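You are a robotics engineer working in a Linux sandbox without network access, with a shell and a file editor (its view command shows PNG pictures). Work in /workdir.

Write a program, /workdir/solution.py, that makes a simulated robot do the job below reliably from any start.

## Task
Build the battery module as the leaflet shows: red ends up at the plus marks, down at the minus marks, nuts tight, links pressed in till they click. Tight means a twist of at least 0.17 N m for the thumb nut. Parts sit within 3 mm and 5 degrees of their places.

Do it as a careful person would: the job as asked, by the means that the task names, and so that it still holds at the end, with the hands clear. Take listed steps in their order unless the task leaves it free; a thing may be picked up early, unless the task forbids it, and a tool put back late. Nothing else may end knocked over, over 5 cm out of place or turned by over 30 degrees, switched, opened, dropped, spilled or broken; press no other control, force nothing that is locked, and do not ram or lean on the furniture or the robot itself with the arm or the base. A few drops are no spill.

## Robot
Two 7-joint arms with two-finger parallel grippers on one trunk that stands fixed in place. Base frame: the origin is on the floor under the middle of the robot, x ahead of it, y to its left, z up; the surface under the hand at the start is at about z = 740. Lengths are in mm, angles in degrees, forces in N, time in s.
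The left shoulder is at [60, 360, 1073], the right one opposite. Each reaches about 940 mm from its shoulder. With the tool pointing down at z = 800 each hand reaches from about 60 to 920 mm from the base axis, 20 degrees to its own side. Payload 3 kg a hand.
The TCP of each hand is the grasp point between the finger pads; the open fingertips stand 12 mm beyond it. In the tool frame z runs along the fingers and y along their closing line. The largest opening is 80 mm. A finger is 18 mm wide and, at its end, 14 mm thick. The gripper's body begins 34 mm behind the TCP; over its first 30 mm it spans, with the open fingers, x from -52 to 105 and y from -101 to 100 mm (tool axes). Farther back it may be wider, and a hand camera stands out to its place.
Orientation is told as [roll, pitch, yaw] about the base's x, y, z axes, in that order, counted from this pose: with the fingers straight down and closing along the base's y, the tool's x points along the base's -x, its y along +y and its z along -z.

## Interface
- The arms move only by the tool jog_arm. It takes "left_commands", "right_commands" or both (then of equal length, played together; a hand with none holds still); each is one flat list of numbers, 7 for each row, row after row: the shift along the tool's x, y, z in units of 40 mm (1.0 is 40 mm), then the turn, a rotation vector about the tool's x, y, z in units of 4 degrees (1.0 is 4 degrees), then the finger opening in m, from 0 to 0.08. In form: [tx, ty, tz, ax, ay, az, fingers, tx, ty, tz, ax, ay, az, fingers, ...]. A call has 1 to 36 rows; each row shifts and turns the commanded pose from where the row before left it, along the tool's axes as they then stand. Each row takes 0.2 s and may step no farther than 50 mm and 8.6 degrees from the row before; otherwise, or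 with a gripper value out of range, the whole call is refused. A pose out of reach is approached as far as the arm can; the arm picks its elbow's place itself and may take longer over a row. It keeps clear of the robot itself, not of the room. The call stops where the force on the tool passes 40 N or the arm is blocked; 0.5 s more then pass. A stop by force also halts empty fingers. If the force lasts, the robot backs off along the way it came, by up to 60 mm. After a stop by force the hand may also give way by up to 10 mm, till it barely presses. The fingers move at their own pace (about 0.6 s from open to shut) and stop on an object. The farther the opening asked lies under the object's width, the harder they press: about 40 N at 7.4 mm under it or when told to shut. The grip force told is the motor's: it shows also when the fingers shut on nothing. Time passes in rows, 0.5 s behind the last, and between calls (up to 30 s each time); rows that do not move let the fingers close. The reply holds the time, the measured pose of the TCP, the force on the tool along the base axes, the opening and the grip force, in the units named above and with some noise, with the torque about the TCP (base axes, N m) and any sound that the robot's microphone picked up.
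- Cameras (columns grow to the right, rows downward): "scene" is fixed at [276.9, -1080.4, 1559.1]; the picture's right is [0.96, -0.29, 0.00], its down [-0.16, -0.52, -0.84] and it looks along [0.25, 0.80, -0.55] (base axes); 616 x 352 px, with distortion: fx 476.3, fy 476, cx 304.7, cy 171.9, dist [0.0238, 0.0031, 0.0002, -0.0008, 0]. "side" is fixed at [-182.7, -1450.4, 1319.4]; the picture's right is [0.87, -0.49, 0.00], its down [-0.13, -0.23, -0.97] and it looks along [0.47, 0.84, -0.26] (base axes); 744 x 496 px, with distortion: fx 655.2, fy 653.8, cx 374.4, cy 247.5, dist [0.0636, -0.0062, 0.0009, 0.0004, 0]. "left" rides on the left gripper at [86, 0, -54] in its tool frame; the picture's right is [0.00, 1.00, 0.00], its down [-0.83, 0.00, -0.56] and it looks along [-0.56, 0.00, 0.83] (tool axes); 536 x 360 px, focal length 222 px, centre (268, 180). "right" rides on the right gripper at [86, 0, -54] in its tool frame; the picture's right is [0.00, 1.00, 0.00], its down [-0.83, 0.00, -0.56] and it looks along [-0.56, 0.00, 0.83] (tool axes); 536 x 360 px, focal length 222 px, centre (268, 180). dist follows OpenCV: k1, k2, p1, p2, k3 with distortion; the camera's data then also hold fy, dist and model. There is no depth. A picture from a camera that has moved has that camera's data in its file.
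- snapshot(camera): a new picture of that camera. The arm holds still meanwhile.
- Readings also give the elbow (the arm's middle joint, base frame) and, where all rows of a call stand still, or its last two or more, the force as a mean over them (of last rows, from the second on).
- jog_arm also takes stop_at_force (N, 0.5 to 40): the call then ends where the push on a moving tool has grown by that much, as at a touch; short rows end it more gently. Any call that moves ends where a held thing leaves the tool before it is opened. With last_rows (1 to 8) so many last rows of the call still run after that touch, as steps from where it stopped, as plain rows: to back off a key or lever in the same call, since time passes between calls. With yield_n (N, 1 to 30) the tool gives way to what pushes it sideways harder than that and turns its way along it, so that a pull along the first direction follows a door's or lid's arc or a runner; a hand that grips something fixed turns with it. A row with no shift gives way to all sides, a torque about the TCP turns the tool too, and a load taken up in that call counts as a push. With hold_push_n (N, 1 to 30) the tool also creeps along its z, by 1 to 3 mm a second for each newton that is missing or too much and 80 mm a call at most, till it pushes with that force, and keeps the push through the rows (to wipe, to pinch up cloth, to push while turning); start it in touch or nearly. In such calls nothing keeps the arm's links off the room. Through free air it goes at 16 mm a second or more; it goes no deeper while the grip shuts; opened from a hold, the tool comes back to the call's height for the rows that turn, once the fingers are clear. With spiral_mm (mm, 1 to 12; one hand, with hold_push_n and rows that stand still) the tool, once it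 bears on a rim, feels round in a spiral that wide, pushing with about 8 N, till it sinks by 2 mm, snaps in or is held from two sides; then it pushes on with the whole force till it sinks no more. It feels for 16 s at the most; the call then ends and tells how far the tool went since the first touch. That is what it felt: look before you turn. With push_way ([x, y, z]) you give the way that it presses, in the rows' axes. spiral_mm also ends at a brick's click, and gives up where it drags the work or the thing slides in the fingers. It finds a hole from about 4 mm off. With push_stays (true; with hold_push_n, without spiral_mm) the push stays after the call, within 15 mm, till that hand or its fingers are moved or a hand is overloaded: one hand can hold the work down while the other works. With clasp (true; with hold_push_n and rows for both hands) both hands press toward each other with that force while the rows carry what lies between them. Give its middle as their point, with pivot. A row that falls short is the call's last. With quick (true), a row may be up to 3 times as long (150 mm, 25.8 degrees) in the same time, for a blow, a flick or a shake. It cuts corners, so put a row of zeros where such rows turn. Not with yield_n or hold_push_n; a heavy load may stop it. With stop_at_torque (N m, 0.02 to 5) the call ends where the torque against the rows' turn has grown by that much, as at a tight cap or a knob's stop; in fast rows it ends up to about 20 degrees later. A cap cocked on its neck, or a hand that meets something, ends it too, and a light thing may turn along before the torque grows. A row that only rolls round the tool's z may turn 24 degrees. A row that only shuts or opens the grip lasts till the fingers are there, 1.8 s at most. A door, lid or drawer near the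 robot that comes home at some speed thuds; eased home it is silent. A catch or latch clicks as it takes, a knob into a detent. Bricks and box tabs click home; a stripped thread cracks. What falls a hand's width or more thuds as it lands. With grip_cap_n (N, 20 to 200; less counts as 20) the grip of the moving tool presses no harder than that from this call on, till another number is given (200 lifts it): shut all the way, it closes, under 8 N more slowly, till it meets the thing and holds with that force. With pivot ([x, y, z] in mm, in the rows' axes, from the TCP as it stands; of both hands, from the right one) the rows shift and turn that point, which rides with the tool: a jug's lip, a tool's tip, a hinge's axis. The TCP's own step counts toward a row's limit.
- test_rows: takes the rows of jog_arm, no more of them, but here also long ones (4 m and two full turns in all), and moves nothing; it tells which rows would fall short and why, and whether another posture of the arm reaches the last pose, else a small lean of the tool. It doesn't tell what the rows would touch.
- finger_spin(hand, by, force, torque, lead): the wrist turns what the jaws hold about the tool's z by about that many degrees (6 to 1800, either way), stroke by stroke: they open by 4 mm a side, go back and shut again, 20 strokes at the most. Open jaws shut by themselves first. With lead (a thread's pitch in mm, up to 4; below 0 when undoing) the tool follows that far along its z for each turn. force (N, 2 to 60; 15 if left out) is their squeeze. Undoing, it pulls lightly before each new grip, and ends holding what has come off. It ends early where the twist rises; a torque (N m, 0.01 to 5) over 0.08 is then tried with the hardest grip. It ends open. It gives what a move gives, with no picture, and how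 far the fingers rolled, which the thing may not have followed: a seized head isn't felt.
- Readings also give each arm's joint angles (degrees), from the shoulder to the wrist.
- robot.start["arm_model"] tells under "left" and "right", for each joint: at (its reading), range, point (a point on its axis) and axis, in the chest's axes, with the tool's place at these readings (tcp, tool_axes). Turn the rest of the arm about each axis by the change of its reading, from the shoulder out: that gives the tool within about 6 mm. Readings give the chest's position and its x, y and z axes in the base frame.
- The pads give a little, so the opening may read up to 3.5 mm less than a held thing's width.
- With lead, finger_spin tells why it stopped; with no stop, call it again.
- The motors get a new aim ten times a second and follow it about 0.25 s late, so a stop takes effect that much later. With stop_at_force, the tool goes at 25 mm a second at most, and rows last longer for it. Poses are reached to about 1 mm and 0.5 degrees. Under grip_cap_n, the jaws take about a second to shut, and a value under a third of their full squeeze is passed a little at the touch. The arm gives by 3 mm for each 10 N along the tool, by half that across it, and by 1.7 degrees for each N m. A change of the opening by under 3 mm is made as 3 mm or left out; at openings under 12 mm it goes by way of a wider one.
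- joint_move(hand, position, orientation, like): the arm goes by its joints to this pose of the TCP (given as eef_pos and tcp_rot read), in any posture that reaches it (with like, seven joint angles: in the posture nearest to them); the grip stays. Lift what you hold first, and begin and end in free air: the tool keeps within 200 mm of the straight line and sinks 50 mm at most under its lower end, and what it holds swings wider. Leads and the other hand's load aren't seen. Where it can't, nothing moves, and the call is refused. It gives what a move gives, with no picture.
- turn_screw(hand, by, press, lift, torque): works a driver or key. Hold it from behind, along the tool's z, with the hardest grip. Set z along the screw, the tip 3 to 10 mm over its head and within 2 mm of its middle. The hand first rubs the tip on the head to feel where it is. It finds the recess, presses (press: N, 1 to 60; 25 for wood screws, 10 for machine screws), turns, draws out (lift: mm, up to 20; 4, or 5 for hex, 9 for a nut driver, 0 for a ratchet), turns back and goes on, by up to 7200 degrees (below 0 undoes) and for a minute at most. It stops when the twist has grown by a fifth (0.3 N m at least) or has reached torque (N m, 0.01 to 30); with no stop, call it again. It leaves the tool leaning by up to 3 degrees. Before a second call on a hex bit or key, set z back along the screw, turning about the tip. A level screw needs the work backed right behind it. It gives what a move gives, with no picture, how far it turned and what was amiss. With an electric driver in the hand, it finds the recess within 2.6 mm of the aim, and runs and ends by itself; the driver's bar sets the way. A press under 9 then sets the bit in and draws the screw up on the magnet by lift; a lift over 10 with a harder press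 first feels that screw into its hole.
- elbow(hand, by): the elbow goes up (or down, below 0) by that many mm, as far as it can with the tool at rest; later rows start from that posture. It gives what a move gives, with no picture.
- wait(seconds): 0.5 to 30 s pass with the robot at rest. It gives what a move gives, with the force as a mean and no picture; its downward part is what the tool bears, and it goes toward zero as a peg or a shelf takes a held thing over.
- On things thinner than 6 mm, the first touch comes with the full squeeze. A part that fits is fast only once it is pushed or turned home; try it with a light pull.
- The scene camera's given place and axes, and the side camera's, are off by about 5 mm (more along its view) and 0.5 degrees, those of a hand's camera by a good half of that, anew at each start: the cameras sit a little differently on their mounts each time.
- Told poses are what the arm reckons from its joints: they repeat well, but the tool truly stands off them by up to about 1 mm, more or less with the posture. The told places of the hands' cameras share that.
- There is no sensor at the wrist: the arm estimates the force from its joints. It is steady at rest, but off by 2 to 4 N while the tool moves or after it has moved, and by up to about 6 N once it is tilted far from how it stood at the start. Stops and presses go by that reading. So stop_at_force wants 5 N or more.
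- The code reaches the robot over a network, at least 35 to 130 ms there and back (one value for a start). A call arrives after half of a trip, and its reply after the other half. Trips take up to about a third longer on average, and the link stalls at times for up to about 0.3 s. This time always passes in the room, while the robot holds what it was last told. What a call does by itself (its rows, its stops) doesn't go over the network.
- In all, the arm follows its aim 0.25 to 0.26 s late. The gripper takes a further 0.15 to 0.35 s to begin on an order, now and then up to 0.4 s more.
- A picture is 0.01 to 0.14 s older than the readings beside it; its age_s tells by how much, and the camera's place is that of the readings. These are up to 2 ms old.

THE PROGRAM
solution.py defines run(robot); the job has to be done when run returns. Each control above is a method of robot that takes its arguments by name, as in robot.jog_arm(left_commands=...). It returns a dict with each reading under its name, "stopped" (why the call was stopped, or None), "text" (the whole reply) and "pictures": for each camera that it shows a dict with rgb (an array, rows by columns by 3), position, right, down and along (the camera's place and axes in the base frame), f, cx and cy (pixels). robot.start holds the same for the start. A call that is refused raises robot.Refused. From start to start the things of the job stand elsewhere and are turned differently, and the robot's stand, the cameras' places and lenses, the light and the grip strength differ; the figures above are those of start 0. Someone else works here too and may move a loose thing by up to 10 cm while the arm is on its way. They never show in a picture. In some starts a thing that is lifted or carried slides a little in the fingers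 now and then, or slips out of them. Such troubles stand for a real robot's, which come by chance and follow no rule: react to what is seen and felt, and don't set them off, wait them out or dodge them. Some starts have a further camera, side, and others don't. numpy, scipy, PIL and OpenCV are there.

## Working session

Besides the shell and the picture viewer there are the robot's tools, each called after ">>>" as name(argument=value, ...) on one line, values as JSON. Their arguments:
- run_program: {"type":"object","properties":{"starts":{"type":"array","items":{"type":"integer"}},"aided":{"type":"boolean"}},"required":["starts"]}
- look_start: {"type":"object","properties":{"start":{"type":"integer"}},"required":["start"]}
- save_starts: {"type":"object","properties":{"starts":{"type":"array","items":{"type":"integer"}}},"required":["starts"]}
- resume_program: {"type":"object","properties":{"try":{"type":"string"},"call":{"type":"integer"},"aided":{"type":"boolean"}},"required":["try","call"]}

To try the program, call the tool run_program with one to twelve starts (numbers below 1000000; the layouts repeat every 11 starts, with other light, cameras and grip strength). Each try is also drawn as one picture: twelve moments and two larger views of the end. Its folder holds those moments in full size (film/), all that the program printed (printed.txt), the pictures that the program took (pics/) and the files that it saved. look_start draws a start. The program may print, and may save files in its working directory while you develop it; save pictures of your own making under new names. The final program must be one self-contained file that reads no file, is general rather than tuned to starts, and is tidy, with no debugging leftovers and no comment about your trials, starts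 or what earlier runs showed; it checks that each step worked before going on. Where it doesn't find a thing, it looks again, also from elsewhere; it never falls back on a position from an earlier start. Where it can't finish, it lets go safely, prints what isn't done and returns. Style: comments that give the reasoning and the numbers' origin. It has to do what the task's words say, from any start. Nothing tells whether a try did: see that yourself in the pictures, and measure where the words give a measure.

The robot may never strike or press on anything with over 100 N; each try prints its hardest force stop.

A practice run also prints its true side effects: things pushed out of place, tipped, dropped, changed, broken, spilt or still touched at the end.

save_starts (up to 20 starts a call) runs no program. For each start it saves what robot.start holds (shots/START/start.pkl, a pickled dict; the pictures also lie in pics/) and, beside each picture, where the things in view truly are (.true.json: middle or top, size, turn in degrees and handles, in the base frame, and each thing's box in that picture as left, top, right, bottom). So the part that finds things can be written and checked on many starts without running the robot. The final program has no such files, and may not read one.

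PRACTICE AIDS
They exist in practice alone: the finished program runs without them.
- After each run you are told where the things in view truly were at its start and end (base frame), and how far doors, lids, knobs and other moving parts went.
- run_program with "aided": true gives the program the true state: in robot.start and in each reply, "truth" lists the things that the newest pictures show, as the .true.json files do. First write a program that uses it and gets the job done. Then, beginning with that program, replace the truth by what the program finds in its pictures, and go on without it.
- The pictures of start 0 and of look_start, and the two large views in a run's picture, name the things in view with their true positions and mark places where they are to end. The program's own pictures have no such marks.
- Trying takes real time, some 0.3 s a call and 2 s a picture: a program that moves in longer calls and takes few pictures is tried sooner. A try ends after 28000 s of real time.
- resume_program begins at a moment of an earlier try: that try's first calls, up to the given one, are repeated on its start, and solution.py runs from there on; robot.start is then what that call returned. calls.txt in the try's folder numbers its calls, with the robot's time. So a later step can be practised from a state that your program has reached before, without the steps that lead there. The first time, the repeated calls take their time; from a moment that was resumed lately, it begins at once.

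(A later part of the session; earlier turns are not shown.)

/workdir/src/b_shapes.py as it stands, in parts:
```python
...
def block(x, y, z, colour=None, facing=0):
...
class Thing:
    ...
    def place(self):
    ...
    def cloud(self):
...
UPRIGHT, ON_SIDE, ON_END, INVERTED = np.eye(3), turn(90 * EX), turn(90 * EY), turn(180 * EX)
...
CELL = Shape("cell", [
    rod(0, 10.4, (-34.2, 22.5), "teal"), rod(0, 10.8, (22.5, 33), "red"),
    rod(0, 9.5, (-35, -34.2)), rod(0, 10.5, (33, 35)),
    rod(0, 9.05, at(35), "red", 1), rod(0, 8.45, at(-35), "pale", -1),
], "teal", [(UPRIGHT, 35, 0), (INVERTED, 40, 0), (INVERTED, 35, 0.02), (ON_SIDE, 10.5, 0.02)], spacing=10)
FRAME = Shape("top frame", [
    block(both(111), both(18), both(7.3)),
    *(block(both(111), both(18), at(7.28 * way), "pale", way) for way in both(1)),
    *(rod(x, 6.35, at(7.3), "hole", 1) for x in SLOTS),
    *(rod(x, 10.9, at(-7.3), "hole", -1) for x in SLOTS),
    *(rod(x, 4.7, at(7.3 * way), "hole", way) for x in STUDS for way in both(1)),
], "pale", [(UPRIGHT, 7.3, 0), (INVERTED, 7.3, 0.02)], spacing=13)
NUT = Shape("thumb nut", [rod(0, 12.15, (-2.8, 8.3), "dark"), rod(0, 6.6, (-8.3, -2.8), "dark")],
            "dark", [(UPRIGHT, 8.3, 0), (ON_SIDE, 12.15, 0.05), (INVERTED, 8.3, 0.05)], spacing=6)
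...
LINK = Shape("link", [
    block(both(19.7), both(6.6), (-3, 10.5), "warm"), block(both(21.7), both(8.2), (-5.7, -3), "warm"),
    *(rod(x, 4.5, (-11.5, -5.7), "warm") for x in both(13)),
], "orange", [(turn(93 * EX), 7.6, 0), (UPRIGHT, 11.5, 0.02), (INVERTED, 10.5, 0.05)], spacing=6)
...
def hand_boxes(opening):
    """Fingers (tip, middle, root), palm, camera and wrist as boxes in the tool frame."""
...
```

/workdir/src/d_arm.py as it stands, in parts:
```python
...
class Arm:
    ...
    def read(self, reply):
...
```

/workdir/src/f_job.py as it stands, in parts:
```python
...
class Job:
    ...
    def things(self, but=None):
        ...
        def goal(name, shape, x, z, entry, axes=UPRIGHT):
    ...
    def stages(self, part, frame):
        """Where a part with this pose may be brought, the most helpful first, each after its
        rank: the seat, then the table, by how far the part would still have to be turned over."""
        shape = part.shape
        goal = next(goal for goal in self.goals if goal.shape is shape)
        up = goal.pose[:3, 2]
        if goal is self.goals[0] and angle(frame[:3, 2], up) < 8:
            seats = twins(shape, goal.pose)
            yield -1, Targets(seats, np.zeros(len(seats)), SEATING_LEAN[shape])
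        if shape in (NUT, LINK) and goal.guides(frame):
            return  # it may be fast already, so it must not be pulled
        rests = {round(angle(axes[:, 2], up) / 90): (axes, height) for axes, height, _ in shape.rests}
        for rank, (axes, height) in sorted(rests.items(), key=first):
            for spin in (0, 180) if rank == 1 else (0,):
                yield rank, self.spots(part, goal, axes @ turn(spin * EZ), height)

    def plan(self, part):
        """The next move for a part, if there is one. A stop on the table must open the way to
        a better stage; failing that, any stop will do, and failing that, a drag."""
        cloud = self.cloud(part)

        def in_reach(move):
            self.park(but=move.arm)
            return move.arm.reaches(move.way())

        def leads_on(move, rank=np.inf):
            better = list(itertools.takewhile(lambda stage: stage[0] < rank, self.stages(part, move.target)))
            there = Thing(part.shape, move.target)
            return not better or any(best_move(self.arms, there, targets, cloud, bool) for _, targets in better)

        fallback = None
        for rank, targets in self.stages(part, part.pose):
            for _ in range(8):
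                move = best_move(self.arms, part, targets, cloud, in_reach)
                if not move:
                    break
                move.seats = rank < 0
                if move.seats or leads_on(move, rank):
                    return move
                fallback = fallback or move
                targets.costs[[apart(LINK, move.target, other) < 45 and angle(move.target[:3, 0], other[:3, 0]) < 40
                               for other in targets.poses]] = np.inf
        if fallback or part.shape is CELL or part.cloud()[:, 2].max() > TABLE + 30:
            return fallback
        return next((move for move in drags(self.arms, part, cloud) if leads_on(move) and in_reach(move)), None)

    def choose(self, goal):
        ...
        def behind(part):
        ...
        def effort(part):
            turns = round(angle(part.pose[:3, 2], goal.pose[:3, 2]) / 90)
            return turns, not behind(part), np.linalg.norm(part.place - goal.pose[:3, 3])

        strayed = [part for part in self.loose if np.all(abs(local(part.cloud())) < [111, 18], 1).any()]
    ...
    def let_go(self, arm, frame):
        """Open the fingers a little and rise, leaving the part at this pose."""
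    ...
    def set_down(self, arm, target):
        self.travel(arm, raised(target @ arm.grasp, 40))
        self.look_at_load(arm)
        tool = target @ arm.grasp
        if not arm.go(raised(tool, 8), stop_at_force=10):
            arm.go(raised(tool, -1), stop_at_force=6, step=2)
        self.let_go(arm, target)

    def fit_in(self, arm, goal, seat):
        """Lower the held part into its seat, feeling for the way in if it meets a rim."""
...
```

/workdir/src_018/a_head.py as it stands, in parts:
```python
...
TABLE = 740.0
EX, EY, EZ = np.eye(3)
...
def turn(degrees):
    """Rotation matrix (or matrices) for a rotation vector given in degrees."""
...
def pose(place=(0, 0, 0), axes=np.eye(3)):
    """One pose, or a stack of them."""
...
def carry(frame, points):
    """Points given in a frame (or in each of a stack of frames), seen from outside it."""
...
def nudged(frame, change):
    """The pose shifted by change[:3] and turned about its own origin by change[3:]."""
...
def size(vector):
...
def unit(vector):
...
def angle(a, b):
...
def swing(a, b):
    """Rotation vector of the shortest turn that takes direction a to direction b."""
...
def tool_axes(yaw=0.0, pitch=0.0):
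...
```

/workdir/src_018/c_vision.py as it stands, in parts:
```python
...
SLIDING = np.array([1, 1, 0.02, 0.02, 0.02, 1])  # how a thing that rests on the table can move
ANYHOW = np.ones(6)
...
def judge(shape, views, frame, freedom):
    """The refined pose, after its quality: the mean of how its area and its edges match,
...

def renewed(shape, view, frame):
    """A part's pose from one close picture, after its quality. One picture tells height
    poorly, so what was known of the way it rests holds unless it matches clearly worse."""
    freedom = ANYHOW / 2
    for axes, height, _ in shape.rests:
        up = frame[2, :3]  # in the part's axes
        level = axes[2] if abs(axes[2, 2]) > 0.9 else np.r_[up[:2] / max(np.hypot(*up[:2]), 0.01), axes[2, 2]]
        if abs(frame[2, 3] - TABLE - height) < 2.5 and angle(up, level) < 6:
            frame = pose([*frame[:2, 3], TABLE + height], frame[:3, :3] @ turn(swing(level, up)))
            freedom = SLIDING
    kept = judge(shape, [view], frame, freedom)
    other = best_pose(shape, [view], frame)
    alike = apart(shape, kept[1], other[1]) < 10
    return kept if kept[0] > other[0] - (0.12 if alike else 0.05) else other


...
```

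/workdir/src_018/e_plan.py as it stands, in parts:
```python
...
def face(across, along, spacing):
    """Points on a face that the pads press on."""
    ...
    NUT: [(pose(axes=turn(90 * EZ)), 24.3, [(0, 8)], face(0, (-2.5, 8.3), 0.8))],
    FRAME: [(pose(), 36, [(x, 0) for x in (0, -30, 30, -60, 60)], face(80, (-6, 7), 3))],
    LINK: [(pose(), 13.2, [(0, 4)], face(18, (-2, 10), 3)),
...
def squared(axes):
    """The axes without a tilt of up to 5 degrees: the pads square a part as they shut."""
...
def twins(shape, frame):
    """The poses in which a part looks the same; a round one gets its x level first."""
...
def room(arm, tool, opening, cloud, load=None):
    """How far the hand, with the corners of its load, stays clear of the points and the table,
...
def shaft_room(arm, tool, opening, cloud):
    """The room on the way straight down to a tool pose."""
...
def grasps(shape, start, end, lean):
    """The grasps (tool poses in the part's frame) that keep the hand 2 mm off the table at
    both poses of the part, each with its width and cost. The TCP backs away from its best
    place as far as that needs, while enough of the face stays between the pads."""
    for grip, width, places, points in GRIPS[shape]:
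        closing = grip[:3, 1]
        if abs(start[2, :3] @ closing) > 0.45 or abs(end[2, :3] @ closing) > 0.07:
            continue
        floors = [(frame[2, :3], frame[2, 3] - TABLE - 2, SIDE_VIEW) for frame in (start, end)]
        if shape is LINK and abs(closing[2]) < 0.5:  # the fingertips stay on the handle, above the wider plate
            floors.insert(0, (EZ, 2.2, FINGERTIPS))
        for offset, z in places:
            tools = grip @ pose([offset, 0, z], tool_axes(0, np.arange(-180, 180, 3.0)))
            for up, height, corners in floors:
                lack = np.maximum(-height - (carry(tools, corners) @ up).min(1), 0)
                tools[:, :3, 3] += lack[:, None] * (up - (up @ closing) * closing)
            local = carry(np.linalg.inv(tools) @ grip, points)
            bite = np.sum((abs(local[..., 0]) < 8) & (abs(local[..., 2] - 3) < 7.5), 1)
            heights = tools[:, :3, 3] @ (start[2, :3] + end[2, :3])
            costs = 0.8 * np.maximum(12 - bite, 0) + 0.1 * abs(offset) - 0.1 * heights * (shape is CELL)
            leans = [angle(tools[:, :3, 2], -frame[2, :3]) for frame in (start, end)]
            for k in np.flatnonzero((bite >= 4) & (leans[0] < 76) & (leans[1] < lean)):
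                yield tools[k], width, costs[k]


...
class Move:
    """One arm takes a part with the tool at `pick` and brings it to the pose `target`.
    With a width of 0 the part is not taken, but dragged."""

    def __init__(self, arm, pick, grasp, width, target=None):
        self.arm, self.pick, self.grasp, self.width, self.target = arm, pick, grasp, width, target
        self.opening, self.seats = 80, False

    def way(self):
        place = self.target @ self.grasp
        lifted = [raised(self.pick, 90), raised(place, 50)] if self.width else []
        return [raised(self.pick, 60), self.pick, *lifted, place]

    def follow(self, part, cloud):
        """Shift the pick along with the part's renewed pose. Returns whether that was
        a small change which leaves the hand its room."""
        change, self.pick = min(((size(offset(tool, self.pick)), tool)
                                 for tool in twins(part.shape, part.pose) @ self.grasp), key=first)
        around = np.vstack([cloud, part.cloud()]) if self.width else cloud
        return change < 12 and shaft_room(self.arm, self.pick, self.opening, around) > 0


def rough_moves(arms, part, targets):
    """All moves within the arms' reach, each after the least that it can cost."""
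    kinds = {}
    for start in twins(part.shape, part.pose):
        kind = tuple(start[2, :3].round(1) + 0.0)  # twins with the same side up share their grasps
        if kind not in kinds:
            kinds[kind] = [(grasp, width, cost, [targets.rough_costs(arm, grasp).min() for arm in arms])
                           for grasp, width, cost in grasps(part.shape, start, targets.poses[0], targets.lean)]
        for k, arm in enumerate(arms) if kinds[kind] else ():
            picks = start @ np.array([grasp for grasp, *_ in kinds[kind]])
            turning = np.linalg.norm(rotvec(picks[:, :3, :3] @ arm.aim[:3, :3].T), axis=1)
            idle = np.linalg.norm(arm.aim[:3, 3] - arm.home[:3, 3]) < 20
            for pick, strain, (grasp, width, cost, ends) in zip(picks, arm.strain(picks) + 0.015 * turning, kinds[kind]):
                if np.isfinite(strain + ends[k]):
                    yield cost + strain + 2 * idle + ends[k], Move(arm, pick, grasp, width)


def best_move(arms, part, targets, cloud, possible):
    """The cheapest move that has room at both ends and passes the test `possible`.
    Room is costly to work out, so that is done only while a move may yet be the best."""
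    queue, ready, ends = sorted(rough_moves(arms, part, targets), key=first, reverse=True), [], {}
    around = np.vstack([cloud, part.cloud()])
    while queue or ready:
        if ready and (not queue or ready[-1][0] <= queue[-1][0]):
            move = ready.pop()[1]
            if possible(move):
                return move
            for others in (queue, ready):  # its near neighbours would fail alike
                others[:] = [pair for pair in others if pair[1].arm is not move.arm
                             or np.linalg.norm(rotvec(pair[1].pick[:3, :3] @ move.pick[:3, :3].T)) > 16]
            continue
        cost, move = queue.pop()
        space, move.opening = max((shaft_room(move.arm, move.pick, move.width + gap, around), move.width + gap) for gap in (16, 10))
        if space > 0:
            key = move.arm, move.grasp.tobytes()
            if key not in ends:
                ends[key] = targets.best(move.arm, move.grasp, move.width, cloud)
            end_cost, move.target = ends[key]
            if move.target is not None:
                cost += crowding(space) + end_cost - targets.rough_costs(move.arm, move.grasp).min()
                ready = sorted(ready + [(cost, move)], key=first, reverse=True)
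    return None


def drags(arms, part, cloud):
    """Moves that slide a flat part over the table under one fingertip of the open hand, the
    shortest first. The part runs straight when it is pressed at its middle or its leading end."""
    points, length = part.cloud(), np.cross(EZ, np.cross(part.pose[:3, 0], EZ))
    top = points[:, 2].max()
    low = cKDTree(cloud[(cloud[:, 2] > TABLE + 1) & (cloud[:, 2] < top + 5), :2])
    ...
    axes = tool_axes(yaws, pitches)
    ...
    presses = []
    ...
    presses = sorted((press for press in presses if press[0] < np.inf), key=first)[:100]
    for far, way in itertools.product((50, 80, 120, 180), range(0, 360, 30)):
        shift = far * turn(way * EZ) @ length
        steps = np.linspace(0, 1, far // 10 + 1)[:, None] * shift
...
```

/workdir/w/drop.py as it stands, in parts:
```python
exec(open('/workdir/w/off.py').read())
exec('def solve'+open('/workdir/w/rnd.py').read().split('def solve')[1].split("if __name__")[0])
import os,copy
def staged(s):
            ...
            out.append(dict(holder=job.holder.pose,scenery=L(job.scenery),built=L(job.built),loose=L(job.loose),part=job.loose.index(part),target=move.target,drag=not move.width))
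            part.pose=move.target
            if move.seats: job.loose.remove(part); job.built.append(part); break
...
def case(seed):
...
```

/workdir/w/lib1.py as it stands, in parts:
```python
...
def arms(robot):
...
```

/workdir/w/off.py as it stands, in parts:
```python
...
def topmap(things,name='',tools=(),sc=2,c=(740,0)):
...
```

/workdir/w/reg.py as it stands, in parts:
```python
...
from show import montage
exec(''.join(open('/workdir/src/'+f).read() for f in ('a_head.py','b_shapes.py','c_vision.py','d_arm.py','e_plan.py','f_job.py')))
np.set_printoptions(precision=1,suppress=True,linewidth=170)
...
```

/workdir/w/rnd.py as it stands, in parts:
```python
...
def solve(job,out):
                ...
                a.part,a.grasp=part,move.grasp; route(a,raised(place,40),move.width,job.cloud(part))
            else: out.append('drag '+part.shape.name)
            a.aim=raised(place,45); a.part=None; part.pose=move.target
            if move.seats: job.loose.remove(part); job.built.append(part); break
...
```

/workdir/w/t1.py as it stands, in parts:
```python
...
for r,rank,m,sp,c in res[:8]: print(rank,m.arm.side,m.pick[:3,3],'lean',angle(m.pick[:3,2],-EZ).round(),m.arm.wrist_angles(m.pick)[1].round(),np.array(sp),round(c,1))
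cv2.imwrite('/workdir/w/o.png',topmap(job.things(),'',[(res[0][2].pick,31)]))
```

```bash
cd /workdir && export OMP_NUM_THREADS=1 OPENBLAS_NUM_THREADS=1; cat > w/t2.py <<'EOF'
exec(open('/workdir/w/drop.py').read().split("if __name__=='__main__':\n  for seed")[0])
job,part=case(9)
for sh in (LINK,NUT):
  part.shape=sh
  for i,(ax0,h0,_) in enumerate(sh.rests):
    for j,(ax1,h1,_) in enumerate(sh.rests):
      if abs(angle(ax0[:,2],ax1[:,2])-90)>10: continue
      out=[]
      for slack in (0,4,-4,8,-8,12,-12):
        best=(np.inf,)
        for spin in (0,180):
          a=squared(ax1@turn(spin*EZ))@turn(slack*EX); end=pose([0,0,TABLE-(sh.corners@a[2]).min()],a)
          for start in twins(sh,pose([0,0,TABLE+h0],ax0)):
            G=list(grasps(sh,start,end,76))
            for g,w,c in G:
              r=min(room(job.arms[0],pose([560,200,0])@T@g,w+10,np.zeros((0,3))) for T in (start,end))
              if r>-50:
                low=min((carry(T@g,np.vstack([block(*b).corners for b in hand_boxes(w+10)]))[:,2].min()-TABLE) for T in (start,end))
                if low>1.5: best=min(best,(round(c,1),w,round(angle((start@g)[:3,2],-EZ)),round(angle((end@g)[:3,2],-EZ))))
        out.append((slack,best))
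      print(sh.name,'%.0f -> %.0f'%(angle(ax0[:,2],EZ),angle(ax1[:,2],EZ)),[(s,tuple(map(float,b))) for s,b in out])
EOF
python3 w/t2.py
```

```text
link 93 -> 0 [(0, (0.0, 39.4, 33.0, 57.0)), (4, (0.0, 39.4, 27.0, 59.0)), (-4, (1.6, 39.4, 48.0, 38.0)), (8, (0.0, 39.4, 24.0, 58.0)), (-8, (1.6, 39.4, 45.0, 37.0)), (12, (0.0, 39.4, 18.0, 60.0)), (-12, (1.6, 39.4, 42.0, 36.0))]
link 93 -> 180 [(0, (inf,)), (4, (3.2, 39.4, 33.0, 53.0)), (-4, (4.0, 39.4, 54.0, 32.0)), (8, (1.6, 39.4, 30.0, 52.0)), (-8, (1.6, 39.4, 51.0, 31.0)), (12, (0.8, 39.4, 27.0, 51.0)), (-12, (1.6, 39.4, 45.0, 33.0))]
link 0 -> 93 [(0, (0.0, 39.4, 57.0, 33.0)), (4, (0.0, 39.4, 33.0, 53.0)), (-4, (0.0, 39.4, 54.0, 32.0)), (8, (0.0, 39.4, 30.0, 52.0)), (-8, (0.0, 39.4, 48.0, 34.0)), (12, (0.0, 39.4, 24.0, 54.0)), (-12, (0.0, 39.4, 45.0, 33.0))]
link 180 -> 93 [(0, (inf,)), (4, (3.2, 39.4, 33.0, 53.0)), (-4, (4.0, 39.4, 54.0, 32.0)), (8, (3.2, 39.4, 30.0, 52.0)), (-8, (3.2, 39.4, 51.0, 31.0)), (12, (2.4, 39.4, 27.0, 51.0)), (-12, (2.4, 39.4, 45.0, 33.0))]
thumb nut 0 -> 90 [(0, (3.2, 24.3, 57.0, 33.0)), (4, (0.8, 24.3, 33.0, 53.0)), (-4, (0.0, 24.3, 54.0, 32.0)), (8, (0.0, 24.3, 30.0, 52.0)), (-8, (0.0, 24.3, 48.0, 34.0)), (12, (0.0, 24.3, 27.0, 51.0)), (-12, (0.0, 24.3, 45.0, 33.0))]
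thumb nut 90 -> 0 [(0, (3.2, 24.3, 33.0, 57.0)), (4, (0.0, 24.3, 33.0, 53.0)), (-4, (0.8, 24.3, 54.0, 32.0)), (8, (0.0, 24.3, 27.0, 55.0)), (-8, (0.0, 24.3, 48.0, 34.0)), (12, (0.0, 24.3, 24.0, 54.0)), (-12, (0.0, 24.3, 45.0, 33.0))]
thumb nut 90 -> 180 [(0, (inf,)), (4, (4.0, 24.3, 33.0, 53.0)), (-4, (6.4, 24.3, 54.0, 32.0)), (8, (4.0, 24.3, 30.0, 52.0)), (-8, (4.8, 24.3, 51.0, 31.0)), (12, (3.2, 24.3, 27.0, 51.0)), (-12, (4.0, 24.3, 51.0, 27.0))]
thumb nut 180 -> 90 [(0, (inf,)), (4, (5.6, 24.3, 33.0, 53.0)), (-4, (4.0, 24.3, 54.0, 32.0)), (8, (4.8, 24.3, 30.0, 52.0)), (-8, (3.2, 24.3, 51.0, 31.0)), (12, (4.8, 24.3, 27.0, 51.0)), (-12, (3.2, 24.3, 45.0, 33.0))]
```

```bash
cd /workdir && python3 - <<'EOF'
import sys; sys.path.insert(0,'w'); from sub import sub
B,C,D,E,F='b_shapes.py','c_vision.py','d_arm.py','e_plan.py','f_job.py'
sub(B,"""[(UPRIGHT, 7.3, 0), (INVERTED, 7.3, 0.02)]""","""[(UPRIGHT, 7.3, 0), (INVERTED, 7.3, 0.02), (ON_END, 111, 0.05)]""")
sub(C,'''def renewed(shape, view, frame):
    """A part's pose from one close picture, after its quality. One picture tells height
    poorly, so what was known of the way it rests holds unless it matches clearly worse."""
    freedom = ANYHOW / 2
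    for axes, height, _ in shape.rests:
        up = frame[2, :3]  # in the part's axes
        level = axes[2] if abs(axes[2, 2]) > 0.9 else np.r_[up[:2] / max(np.hypot(*up[:2]), 0.01), axes[2, 2]]
        if abs(frame[2, 3] - TABLE - height) < 2.5 and angle(up, level) < 6:
            frame = pose([*frame[:2, 3], TABLE + height], frame[:3, :3] @ turn(swing(level, up)))
            freedom = SLIDING
    kept = judge(shape, [view], frame, freedom)
''','''def settled(shape, frame, degrees=10):
    """The pose of rest on the table that lies within so many degrees of this one, or else this one."""
    up = frame[2, :3]  # in the part's axes
    for axes, height, _ in shape.rests:
        level = axes[2] if abs(axes[2, 2]) > 0.9 else np.r_[up[:2] / max(size(up[:2]), 0.01), axes[2, 2]]
        if abs(frame[2, 3] - TABLE - height) < 2.5 and angle(up, level) < degrees:
            return pose([*frame[:2, 3], TABLE + height], frame[:3, :3] @ turn(swing(level, up)))
    return frame


def renewed(shape, view, frame):
    """A part's pose from one close picture, after its quality. One picture tells height
    poorly, so what was known of the way it rests holds unless it matches clearly worse."""
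    rest = settled(shape, frame, 6)
    kept = judge(shape, [view], rest, ANYHOW / 2 if rest is frame else SLIDING)
''')
sub(E,"""    FRAME: [(pose(), 36, [(x, 0) for x in (0, -30, 30, -60, 60)], face(80, (-6, 7), 3))],""",
"""    FRAME: [(pose(), 36, [(x, 0) for x in (0, -30, 30, -60, 60, -100, 100)], face(111, (-6, 7), 3))],""")
sub(E,"""        for offset, z in places:
            tools = grip @ pose([offset, 0, z], tool_axes(0, np.arange(-180, 180, 3.0)))""","""        for x, z in places:
            tools = grip @ pose([x, 0, z], tool_axes(0, np.arange(-180, 180, 3.0)))""")
sub(E,"0.1 * abs(offset) -","(x / 25) ** 2 -")
sub(E,'''    With a width of 0 the part is not taken, but dragged."""

    def __init__(self, arm, pick, grasp, width, target=None):
        self.arm, self.pick, self.grasp, self.width, self.target = arm, pick, grasp, width, target
        self.opening, self.seats = 80, False
''','''    With a width of 0 the part is not taken, but dragged. With a skew, the fingers come down
    askew to a lying part, and turn it by that many degrees as they shut."""

    def __init__(self, arm, pick, grasp, width, target=None, skew=0):
        self.arm, self.pick, self.grasp, self.width, self.target = arm, pick, grasp, width, target
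        self.skew, self.opening, self.seats = skew, 80, False
''')
sub(E,"""                                 for tool in twins(part.shape, part.pose) @ self.grasp), key=first)""",
"""                                 for tool in twins(part.shape, skewed(part, self.skew)) @ self.grasp), key=first)""")
sub(E,'''def rough_moves(arms, part, targets):
    """All moves within the arms' reach, each after the least that it can cost."""
    kinds = {}
    for start in twins(part.shape, part.pose):''','''def skewed(part, skew):
    return nudged(part.pose, [0, 0, 0, 0, 0, skew])


def rough_moves(arms, part, targets, skew):
    """All moves within the arms' reach, each after the least that it can cost."""
    kinds = {}
    for start in twins(part.shape, skewed(part, skew)):''')
sub(E,"Move(arm, pick, grasp, width)\n","Move(arm, pick, grasp, width, skew=skew)\n")
sub(E,"def best_move(arms, part, targets, cloud, possible):","def best_move(arms, part, targets, cloud, possible, skew=0):")
sub(E,"""    queue, ready, ends = sorted(rough_moves(arms, part, targets), key=first, reverse=True), [], {}
""","""    if skew and cKDTree(cloud).query(carry(skewed(part, skew), part.shape.cloud))[0].min() < 1:
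        return None
    queue, ready, ends = sorted(rough_moves(arms, part, targets, skew), key=first, reverse=True), [], {}
""")
sub(E,"""        space, move.opening = max((shaft_room(move.arm, move.pick, move.width + gap, around), move.width + gap) for gap in (16, 10))
""","""        openings = move.width + 0.55 * abs(skew) + np.array([16, 10])  # askew, it spans that much more
        space, move.opening = max((shaft_room(move.arm, move.pick, opening, around), opening) for opening in openings)
""")
sub(E,"""    points, length = part.cloud(), np.cross(EZ, np.cross(part.pose[:3, 0], EZ))
""","""    points, length = part.cloud(), unit(part.pose[:3, 2 if part.shape is CELL else 0] * [1, 1, 0])
""")
sub(E,"""    for far, way in itertools.product((50, 80, 120, 180), range(0, 360, 30)):
""","""    for far, way in itertools.product((30, 50, 80, 120, 180), range(0, 360, 180 if part.shape is CELL else 30)):
""")
sub(F,"""        for rank, (axes, height) in sorted(rests.items(), key=first):
            for spin in (0, 180) if rank == 1 else (0,):
""","""        for rank, (axes, height) in sorted(rests.items(), key=first):
            if rank == 1 and shape in (NUT, LINK) and frame[2, 2] < -0.7:
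                # So low over the table the hand cannot turn it a full quarter; it tips over the last 8 degrees.
                axes, height = turn(98 * EX), height + 1
            for spin in (0, 180) if rank == 1 else (0,):
""")
sub(F,"""            better = list(itertools.takewhile(lambda stage: stage[0] < rank, self.stages(part, move.target)))
            there = Thing(part.shape, move.target)
""","""            there = Thing(part.shape, settled(part.shape, move.target))
            better = list(itertools.takewhile(lambda stage: stage[0] < rank, self.stages(part, there.pose)))
""")
sub(F,"""        if fallback or part.shape is CELL or part.cloud()[:, 2].max() > TABLE + 30:
            return fallback
""","""        if fallback or part.cloud()[:, 2].max() > TABLE + 32:
            return fallback
        for skew, (rank, targets) in itertools.product((12, -12, 24, -24, 36, -36), self.stages(part, part.pose)):
            move = rank >= 0 and part.shape is not NUT and best_move(self.arms, part, targets, cloud, in_reach, skew)
            if move:
                return move
""")
sub(F,"""            return turns, not behind(part), np.linalg.norm(part.place - goal.pose[:3, 3])
""","""            fallen = part.shape is CELL and turns == 1  # every cell built in makes it harder to get at
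            return not fallen, turns, not behind(part), size(part.place - goal.pose[:3, 3])
""")
sub(F,"""        self.let_go(arm, target)

    def fit_in""","""        self.let_go(arm, settled(arm.part.shape, target))

    def fit_in""")
s=open('w/rnd.py').read().replace("part.pose=move.target","part.pose=settled(part.shape,move.target)").replace("""            else: out.append('drag '+part.shape.name)""","""            else: out.append('drag '+part.shape.name)
            if move.skew: out.append('skew %d'%move.skew)""")
open('w/rnd.py','w').write(s)
EOF
export OMP_NUM_THREADS=1 OPENBLAS_NUM_THREADS=1; A=$(grep FAIL w/drop_a.txt | cut -d' ' -f1); B=$(grep FAIL w/drop_b.txt | cut -d' ' -f1); echo $A > w/failsA; echo $B > w/failsB
(timeout 570 python3 w/drop.py $A l > w/drop_c.txt 2>&1 &  timeout 570 python3 w/drop.py $B l > w/drop_d.txt 2>&1; wait); cat w/drop_c.txt w/drop_d.txt
```

```text
0 ok top frame built 6 at [-166.   51.    7.] tilt 180 3 [] 1s
4 ok link built 11 at [  54. -246.   10.] tilt 180 3 [] 4s
9 ok link built 10 at [-150. -220.   10.] tilt 180 5 [] 5s
11 ok cell built 0 at [96. 75. 10.] tilt 90 8 ['skew 12'] 10s
12 ok cell built 2 at [-16. 221.  10.] tilt 90 9 ['drag cell'] 238s
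18 FAIL cell built 4 at [100.  49.  10.] tilt 90 cell 6 no cell can be taken [] [669.8 -99.5] 140s
23 ok thumb nut built 7 at [ -44. -281.    8.] tilt 180 4 [] 1s
26 ok cell built 4 at [-37.  94.  19.] tilt 90 3 ['skew 12'] 8s
27 ok thumb nut built 7 at [ -27. -257.    8.] tilt 180 4 [] 1s
28 ok link built 10 at [ -21. -282.   10.] tilt 180 5 [] 2s
32 ok cell built 1 at [124. 183.  10.] tilt 90 10 ['skew 12'] 31s
35 ok cell built 3 at [ 74. 159.  10.] tilt 90 4 ['skew 24'] 15s
38 FAIL cell built 5 at [  85. -115.   10.] tilt 90 cell 6 no cell can be taken [] [769.7  49.9] 14s
48 ok cell built 3 at [ 30. 112.  19.] tilt 90 6 ['drag cell'] 45s
49 ok cell built 3 at [-81. 106.  10.] tilt 90 5 ['skew -12'] 20s
51 ok link built 11 at [-141. -153.   10.] tilt 180 3 [] 1s
53 ok link built 0 at [  61. -347.   10.] tilt 180 18 [] 8s
159 ok link built 9 at [ -72. -113.   10.] tilt 180 7 [] 3s
160 ok cell built 5 at [-35.  84.  19.] tilt 90 3 ['drag cell'] 50s
161 ok cell built 4 at [-11. 146.  10.] tilt 90 3 ['skew -12'] 13s
162 ok cell built 0 at [88. 39. 10.] tilt 90 9 ['skew -12'] 11s
164 FAIL cell built 0 at [141.  45.  10.] tilt 90 cell 6 no cell can be taken [] [769.8  50.2] 53s
166 ok thumb nut built 7 at [ -32. -273.    8.] tilt 180 4 [] 1s
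168 ok cell built 2 at [109. 332.  10.] tilt 90 5 ['skew 24'] 10s
172 ok cell built 1 at [96. 68. 10.] tilt 90 8 ['drag cell'] 69s
175 ok top frame built 6 at [-92.   7.   7.] tilt 180 4 ['drag top frame'] 45s
176 ok link built 10 at [-147.   -1.   10.] tilt 180 7 [] 4s
177 ok cell built 5 at [-37. 165.  10.] tilt 90 2 ['skew -12'] 16s
178 ok thumb nut built 8 at [-170.  -47.    8.] tilt 180 3 [] 1s
181 ok thumb nut built 8 at [-128.  -68.    8.] tilt 180 3 [] 1s
183 ok link built 11 at [ -12. -155.   10.] tilt 180 4 [] 2s
184 FAIL cell built 0 at [127. 102.  10.] tilt 90 cell 6 no cell can be taken [] [770.4   0.1] 97s
190 FAIL cell built 5 at [ 84. -42.  10.] tilt 90 cell 6 no cell can be taken [] [771.1  -0.2] 16s
191 ok link built 11 at [  20. -279.   10.] tilt 180 3 [] 3s
192 ok thumb nut built 7 at [ -33. -235.    8.] tilt 180 4 [] 1s
195 ok cell built 0 at [85. 47. 10.] tilt 90 9 ['skew 36'] 15s
197 ok link built 11 at [-166. -189.   10.] tilt 180 3 [] 1s
202 ok cell built 3 at [ -7. 161.  10.] tilt 90 5 ['skew -12'] 68s
203 ok thumb nut built 8 at [100.  67.   8.] tilt 180 5 ['drag thumb nut'] 5s
206 ok link built 10 at [-78. -31.  10.] tilt 180 5 [] 3s
208 ok link built 11 at [-259.  -93.   10.] tilt 180 3 [] 1s
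```

```bash
cd /workdir && export OMP_NUM_THREADS=1 OPENBLAS_NUM_THREADS=1; cat > w/t3.py <<'EOF'
exec(open('/workdir/w/drop.py').read().split("if __name__=='__main__':\n  for seed")[0])
ims=[]
for seed in map(int,ARGS):
    job,part=case(seed); im=topmap(job.things(),'%d x=%d y=%d'%(seed,*part.place[:2]),c=job.holder.place[:2]+[60,0],sc=1.6)
    ims.append(cv2.resize(im[100:600,100:900],None,fx=.8,fy=.8,interpolation=cv2.INTER_AREA)); cv2.putText(ims[-1],'%d x=%d y=%d'%(seed,*part.place[:2]),(10,390),0,.7,(0,0,255),2)
while len(ims)%2: ims.append(ims[0]*0)
cv2.imwrite('/workdir/w/o.png',np.vstack([np.hstack(ims[i:i+2]) for i in range(0,len(ims),2)]))
EOF
python3 w/t3.py 18 38 164 184 190 12
```

```text
(no output)
```

View /workdir/w/o.png

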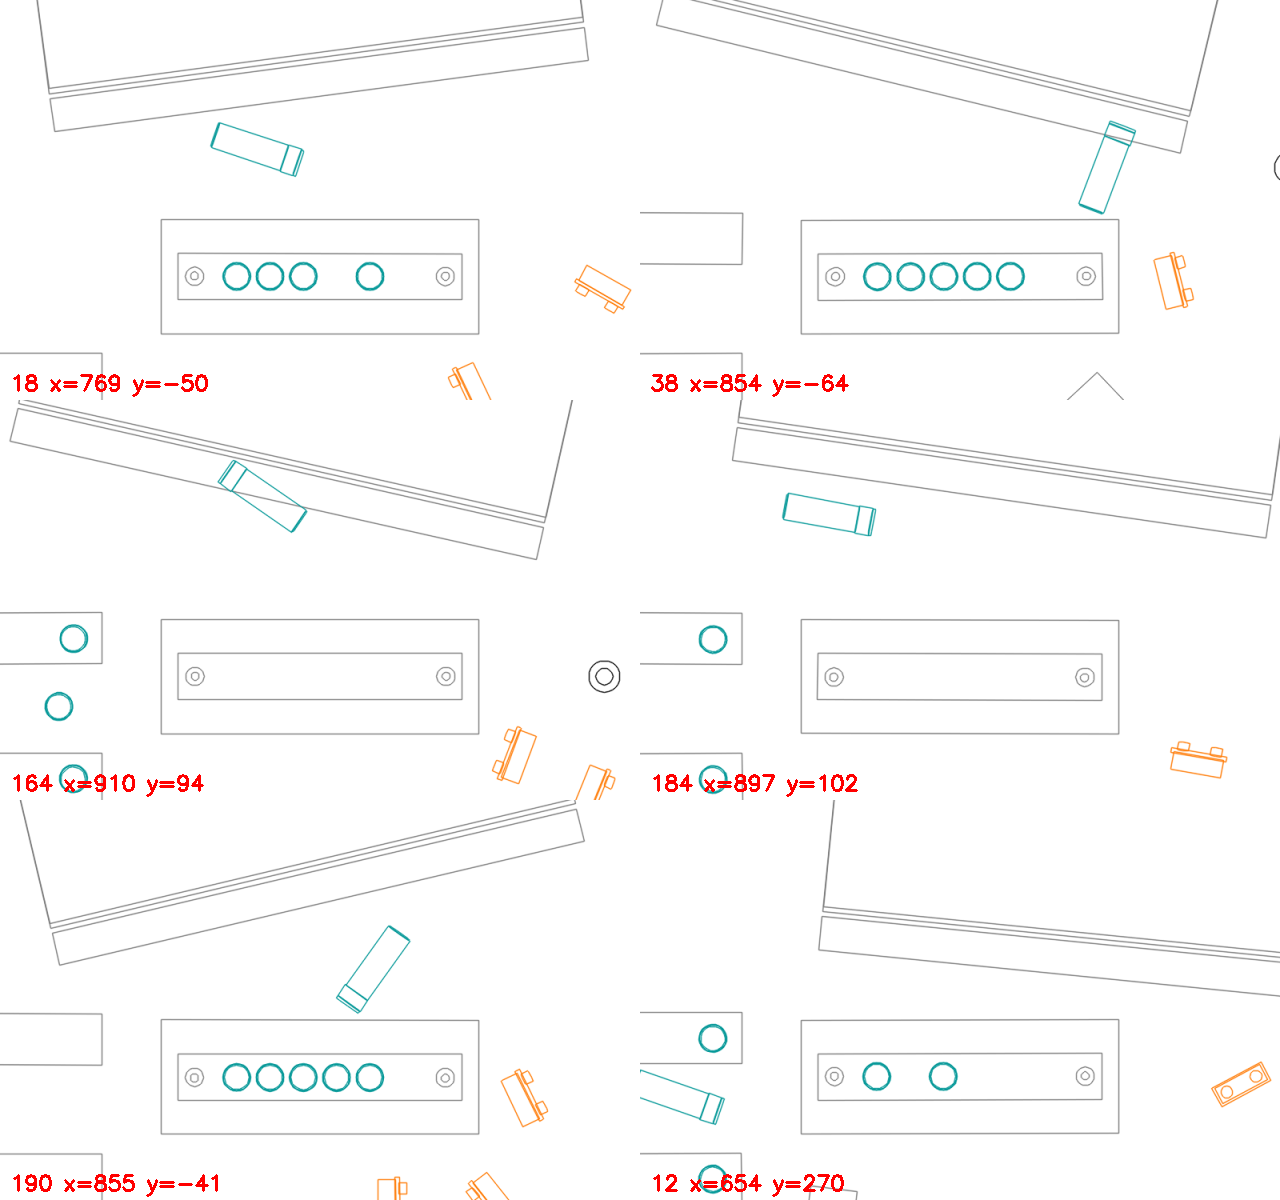

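```bash
cd /workdir && ls && wc -l src/* && cat w/build.sh && cat src/a_head.py src/b_shapes.py
```

```text
__pycache__
log.txt
pics
runs
shots
solution.py
src
src_017
src_018
start0
w
   87 src/a_head.py
  156 src/b_shapes.py
  518 src/c_vision.py
  199 src/d_arm.py
  232 src/e_plan.py
  479 src/f_job.py
   30 src/rec.py
  102 src/z_dev.py
 1803 total
#!/bin/bash
# build.sh dev|final [extra tail]
cd /workdir/src
if [ "$1" = final ]; then cat a_head.py b_shapes.py c_vision.py d_arm.py e_plan.py f_job.py | grep -v '#DEV$' > ../solution.py
else cat a_head.py b_shapes.py c_vision.py d_arm.py e_plan.py f_job.py z_dev.py $2 > ../solution.py; fi
python3 -m py_compile ../solution.py && wc -l ../solution.py
"""Build the battery module of the leaflet: cells, top frame, thumb nuts, links.

The hand cameras find every thing by fitting its measured shape to the pictures.
A part that does not lie ready for its place (on its side, or too far out) is first
set down upright on free table. Over its place, one picture shows both the part in
the fingers and the holder, so that the errors of arm and camera cancel.
Lengths are in mm, angles in degrees; a pose is a 4 x 4 matrix in the base frame.
"""
import itertools
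import re

import cv2
import numpy as np
from scipy.ndimage import map_coordinates
from scipy.spatial import cKDTree
from scipy.spatial.transform import Rotation

TABLE = 740.0
EX, EY, EZ = np.eye(3)
DOWN = np.diag([-1.0, 1.0, -1.0])  # the tool's axes at roll = pitch = yaw = 0


class Trouble(Exception):
    """A step went wrong in a way that a fresh look and another try may mend."""


# ---------------------------------------------------------------- geometry

def turn(degrees):
    """Rotation matrix (or matrices) for a rotation vector given in degrees."""
    return Rotation.from_rotvec(np.radians(degrees)).as_matrix()


def rotvec(matrix):
    return np.degrees(Rotation.from_matrix(matrix).as_rotvec())


def pose(place=(0, 0, 0), axes=np.eye(3)):
    """One pose, or a stack of them."""
    place, axes = np.asarray(place, float), np.asarray(axes, float)
    out = np.zeros(np.broadcast_shapes(place.shape[:-1], axes.shape[:-2]) + (4, 4))
    out[..., :3, :3], out[..., :3, 3], out[..., 3, 3] = axes, place, 1
    return out


def carry(frame, points):
    """Points given in a frame (or in each of a stack of frames), seen from outside it."""
    return points @ np.swapaxes(frame[..., :3, :3], -1, -2) + frame[..., None, :3, 3]


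def nudged(frame, change):
    """The pose shifted by change[:3] and turned about its own origin by change[3:]."""
    change = np.asarray(change, float)
    return pose(frame[..., :3, 3] + change[..., :3], turn(change[..., 3:]) @ frame[..., :3, :3])


def raised(frame, by):
    return pose(frame[..., :3, 3] + np.multiply.outer(by, EZ), frame[..., :3, :3])


def size(vector):
    return np.linalg.norm(vector, axis=-1)


def unit(vector):
    return vector / size(vector)[..., None]


def offset(a, b):
    """The shift and the turn from pose b to pose a. In its size a degree counts as a millimetre."""
    return np.r_[a[:3, 3] - b[:3, 3], rotvec(a[:3, :3] @ b[:3, :3].T)]


def angle(a, b):
    return np.degrees(np.arctan2(size(np.cross(a, b)), np.sum(a * b, -1)))


def swing(a, b):
    """Rotation vector of the shortest turn that takes direction a to direction b."""
    axis = np.cross(a, b)
    length = size(axis)[..., None]
    return np.where(length > 1e-9, axis / np.maximum(length, 1e-9), EX) * angle(a, b)[..., None]


def tool_axes(yaw=0.0, pitch=0.0):
    return turn(np.multiply.outer(yaw, EZ)) @ turn(np.multiply.outer(pitch, EY)) @ DOWN


# ---------------------------------------------------------------- shapes
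# All sizes were measured in close pictures of the hand cameras.

class Prism:
    """A convex outline in x and y, drawn out along z, in one colour class.
    With `facing` it is a flat print (a mark, a hole's mouth) seen from +z or -z only."""

    def __init__(self, outline, z, colour=None, facing=0):
        self.outline, self.z = np.array(outline, float), z
        self.colour, self.facing = colour, facing
        self.corners = np.array([[*point, height] for height in z for point in self.outline])
        self.sides = np.roll(self.outline, -1, 0) - self.outline
        outward = np.c_[self.sides[:, 1], -self.sides[:, 0], 0 * self.sides[:, 0]]
        outward /= np.linalg.norm(outward, axis=1)[:, None]
        self.normals = np.vstack([outward, EZ, -EZ])
        self.levels = np.r_[np.sum(outward[:, :2] * self.outline, 1), z[1], -z[0]]

    def outside(self, points):
        return (points @ self.normals.T - self.levels).max(-1)

    def skin(self, spacing):
        """Points spread over the surface, each with its normal (rows of six)."""
        def spread(low, high, least=1):
            count = max(least, round((high - low) / spacing))
            return low + (np.arange(count) + 0.5) * (high - low) / count

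        rows = []
        if not self.facing:
            ends = np.cumsum(np.linalg.norm(self.sides, axis=1))
            for way in spread(0, ends[-1], 6):
                i = np.searchsorted(ends, way)
                point = self.outline[i] + self.sides[i] * (1 - (ends[i] - way) / np.linalg.norm(self.sides[i]))
                rows += [[*point, z, *self.normals[i]] for z in spread(*self.z)]
        low, high = self.outline.min(0), self.outline.max(0)
        for x, y in itertools.product(spread(low[0], high[0], 2), spread(low[1], high[1], 2)):
            if self.outside(np.array([x, y, np.mean(self.z)])) <= 0:
                rows += [[x, y, self.z[way > 0], 0, 0, way] for way in (-1, 1) if way != -self.facing]
        return np.array(rows)


def block(x, y, z, colour=None, facing=0):
    return Prism([(x[0], y[0]), (x[1], y[0]), (x[1], y[1]), (x[0], y[1])], z, colour, facing)


def rod(x, radius, z, colour=None, facing=0):
    around = np.radians(np.arange(0, 360, 15))
    return Prism(np.c_[x + radius * np.cos(around), radius * np.sin(around)], z, colour, facing)


def both(half):
    return -half, half


def at(z):
    """The z range of a flat print."""
    return z - 0.06, z + 0.06


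class Shape:
    """A kind of thing: its prisms, the colour to look for first, and the ways it can rest
    on the table (axes, the height of its origin, and a malus for how rare that is)."""

    def __init__(self, name, prisms, seed=None, rests=(), spacing=8):
        self.name, self.prisms, self.seed, self.rests = name, prisms, seed, rests
        self.solids = [prism for prism in prisms if not prism.facing]
        self.corners = np.vstack([prism.corners for prism in self.solids])
        probes, colours = [], []
        for prism in prisms:
            skin = prism.skin(spacing)
            for other in prisms:
                if other is not prism:
                    skin = skin[other.outside(skin[:, :3] + 0.03 * skin[:, 3:]) > 0]
            if prism.colour:
                probes += list(skin)
                colours += [prism.colour] * len(skin)
        self.probes, self.colours = np.array(probes), np.array(colours)
        self.anchors = self.probes[np.isin(self.colours, (seed, "mark", "warm")), :3]
        self.area = np.prod(np.sort(np.ptp(self.corners, axis=0))[1:])
        self.lever = np.linalg.norm(self.corners, axis=1).max()
        self.cloud = np.vstack([np.r_[prism.corners, prism.skin(8)[:, :3]]
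                                for prism in self.solids if prism.colour != "table"])


class Thing:
    def __init__(self, shape, frame):
        self.shape, self.pose = shape, frame

    @property
    def place(self):
        return self.pose[:3, 3]

    def cloud(self):
        return carry(self.pose, self.shape.cloud)


UPRIGHT, ON_SIDE, ON_END, INVERTED = np.eye(3), turn(90 * EX), turn(90 * EY), turn(180 * EX)
SLOTS = 26.0 * np.arange(-2.5, 3)  # pockets and frame holes, along the holder
STUDS = both(98.0)

# The cell's z points to its red end.
CELL = Shape("cell", [
    rod(0, 10.4, (-34.2, 22.5), "teal"), rod(0, 10.8, (22.5, 33), "red"),
    rod(0, 9.5, (-35, -34.2)), rod(0, 10.5, (33, 35)),
    rod(0, 9.05, at(35), "red", 1), rod(0, 8.45, at(-35), "pale", -1),
], "teal", [(UPRIGHT, 35, 0), (INVERTED, 40, 0), (INVERTED, 35, 0.02), (ON_SIDE, 10.5, 0.02)], spacing=10)
FRAME = Shape("top frame", [
    block(both(111), both(18), both(7.3)),
    *(block(both(111), both(18), at(7.28 * way), "pale", way) for way in both(1)),
    *(rod(x, 6.35, at(7.3), "hole", 1) for x in SLOTS),
    *(rod(x, 10.9, at(-7.3), "hole", -1) for x in SLOTS),
    *(rod(x, 4.7, at(7.3 * way), "hole", way) for x in STUDS for way in both(1)),
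], "pale", [(UPRIGHT, 7.3, 0), (INVERTED, 7.3, 0.02), (ON_END, 111, 0.05)], spacing=13)
NUT = Shape("thumb nut", [rod(0, 12.15, (-2.8, 8.3), "dark"), rod(0, 6.6, (-8.3, -2.8), "dark")],
            "dark", [(UPRIGHT, 8.3, 0), (ON_SIDE, 12.15, 0.05), (INVERTED, 8.3, 0.05)], spacing=6)
# On its side a link lies on the edges of its plate and its handle, 3 degrees past level.
LINK = Shape("link", [
    block(both(19.7), both(6.6), (-3, 10.5), "warm"), block(both(21.7), both(8.2), (-5.7, -3), "warm"),
    *(rod(x, 4.5, (-11.5, -5.7), "warm") for x in both(13)),
], "orange", [(turn(93 * EX), 7.6, 0), (UPRIGHT, 11.5, 0.02), (INVERTED, 10.5, 0.05)], spacing=6)
RACK = Shape("rack", [
    block(both(65), both(20), (0, 24), "pale"), *(rod(x, 12.5, at(24), None, 1) for x in (-42, 0, 42)),
], "pale", [(UPRIGHT, 0, 0)], spacing=14)
# The leaflet (421 x 301, leaning back by 30 degrees) has z along its lower edge and y up.
# The strip of table before it tells it from a larger sheet farther off.
LEAFLET = Shape("leaflet", [
    Prism([(0, 3), (4, 1), (154, 262), (150, 264)], both(210.5), "pale"),
    block((4, 190), (0, 2), both(210.5), "pale"), block((-30, -4), (-0.1, 0), both(210.5), "table"),
], "pale", [(ON_SIDE, 0, 0)], spacing=45)
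# The holder is bolted 400 mm behind the table's front edge and 730 mm or more from the wall on the left.
WALL = np.array([[x, 730, z] for x in range(-400, 400, 25) for z in range(0, 500, 25)])
PARTS = {CELL: 6, FRAME: 1, NUT: 2, LINK: 3}
PAD = [8.45, 9.3, 10.1, -8.4, 7.94, -5.1]


def holder_shape(colours=("mark",) * 6):
    """The holder, x along the row of pockets, with its marks on the +y side."""
    return Shape("holder", [
        block(both(124), both(44.5), (0, 8), "pale"), block(both(111), both(18), (8, 31), "dark"),
        *(block((x - 10, x + 10), (22, 40), at(8.3), colour, 1) for x, colour in zip(SLOTS, colours)),
        *(rod(x, 7, (31, 73.5)) for x in STUDS), *(rod(x, 3, (73.5, 107.5)) for x in STUDS),
    ], "red", [(UPRIGHT, 0, 0)], spacing=20)


def hand_boxes(opening):
    """Fingers (tip, middle, root), palm, camera and wrist as boxes in the tool frame."""
    gap = opening / 2
    fingers = [(both(9.5), (gap, gap + 13), (-5, 12)), (both(9.5), (gap + 5, gap + 19), (-14, -5)),
               (both(10.5), (gap + 7, gap + 25), (-34, -14))]
    fingers += [(x, (-y[1], -y[0]), z) for x, y, z in fingers]
    body = [(both(27), both(101), (-50, -34)), (both(32), both(102), (-100, -50)),
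            ((-53, 30), both(24), (-100, -46)), ((30, 97), both(24), (-110, -46)),
            ((97, 106), both(24), (-110, -55)), (both(38), both(98), (-155, -100)),
            (both(46), both(46), (-290, -100))]
    return np.array(fingers + body, float)
```

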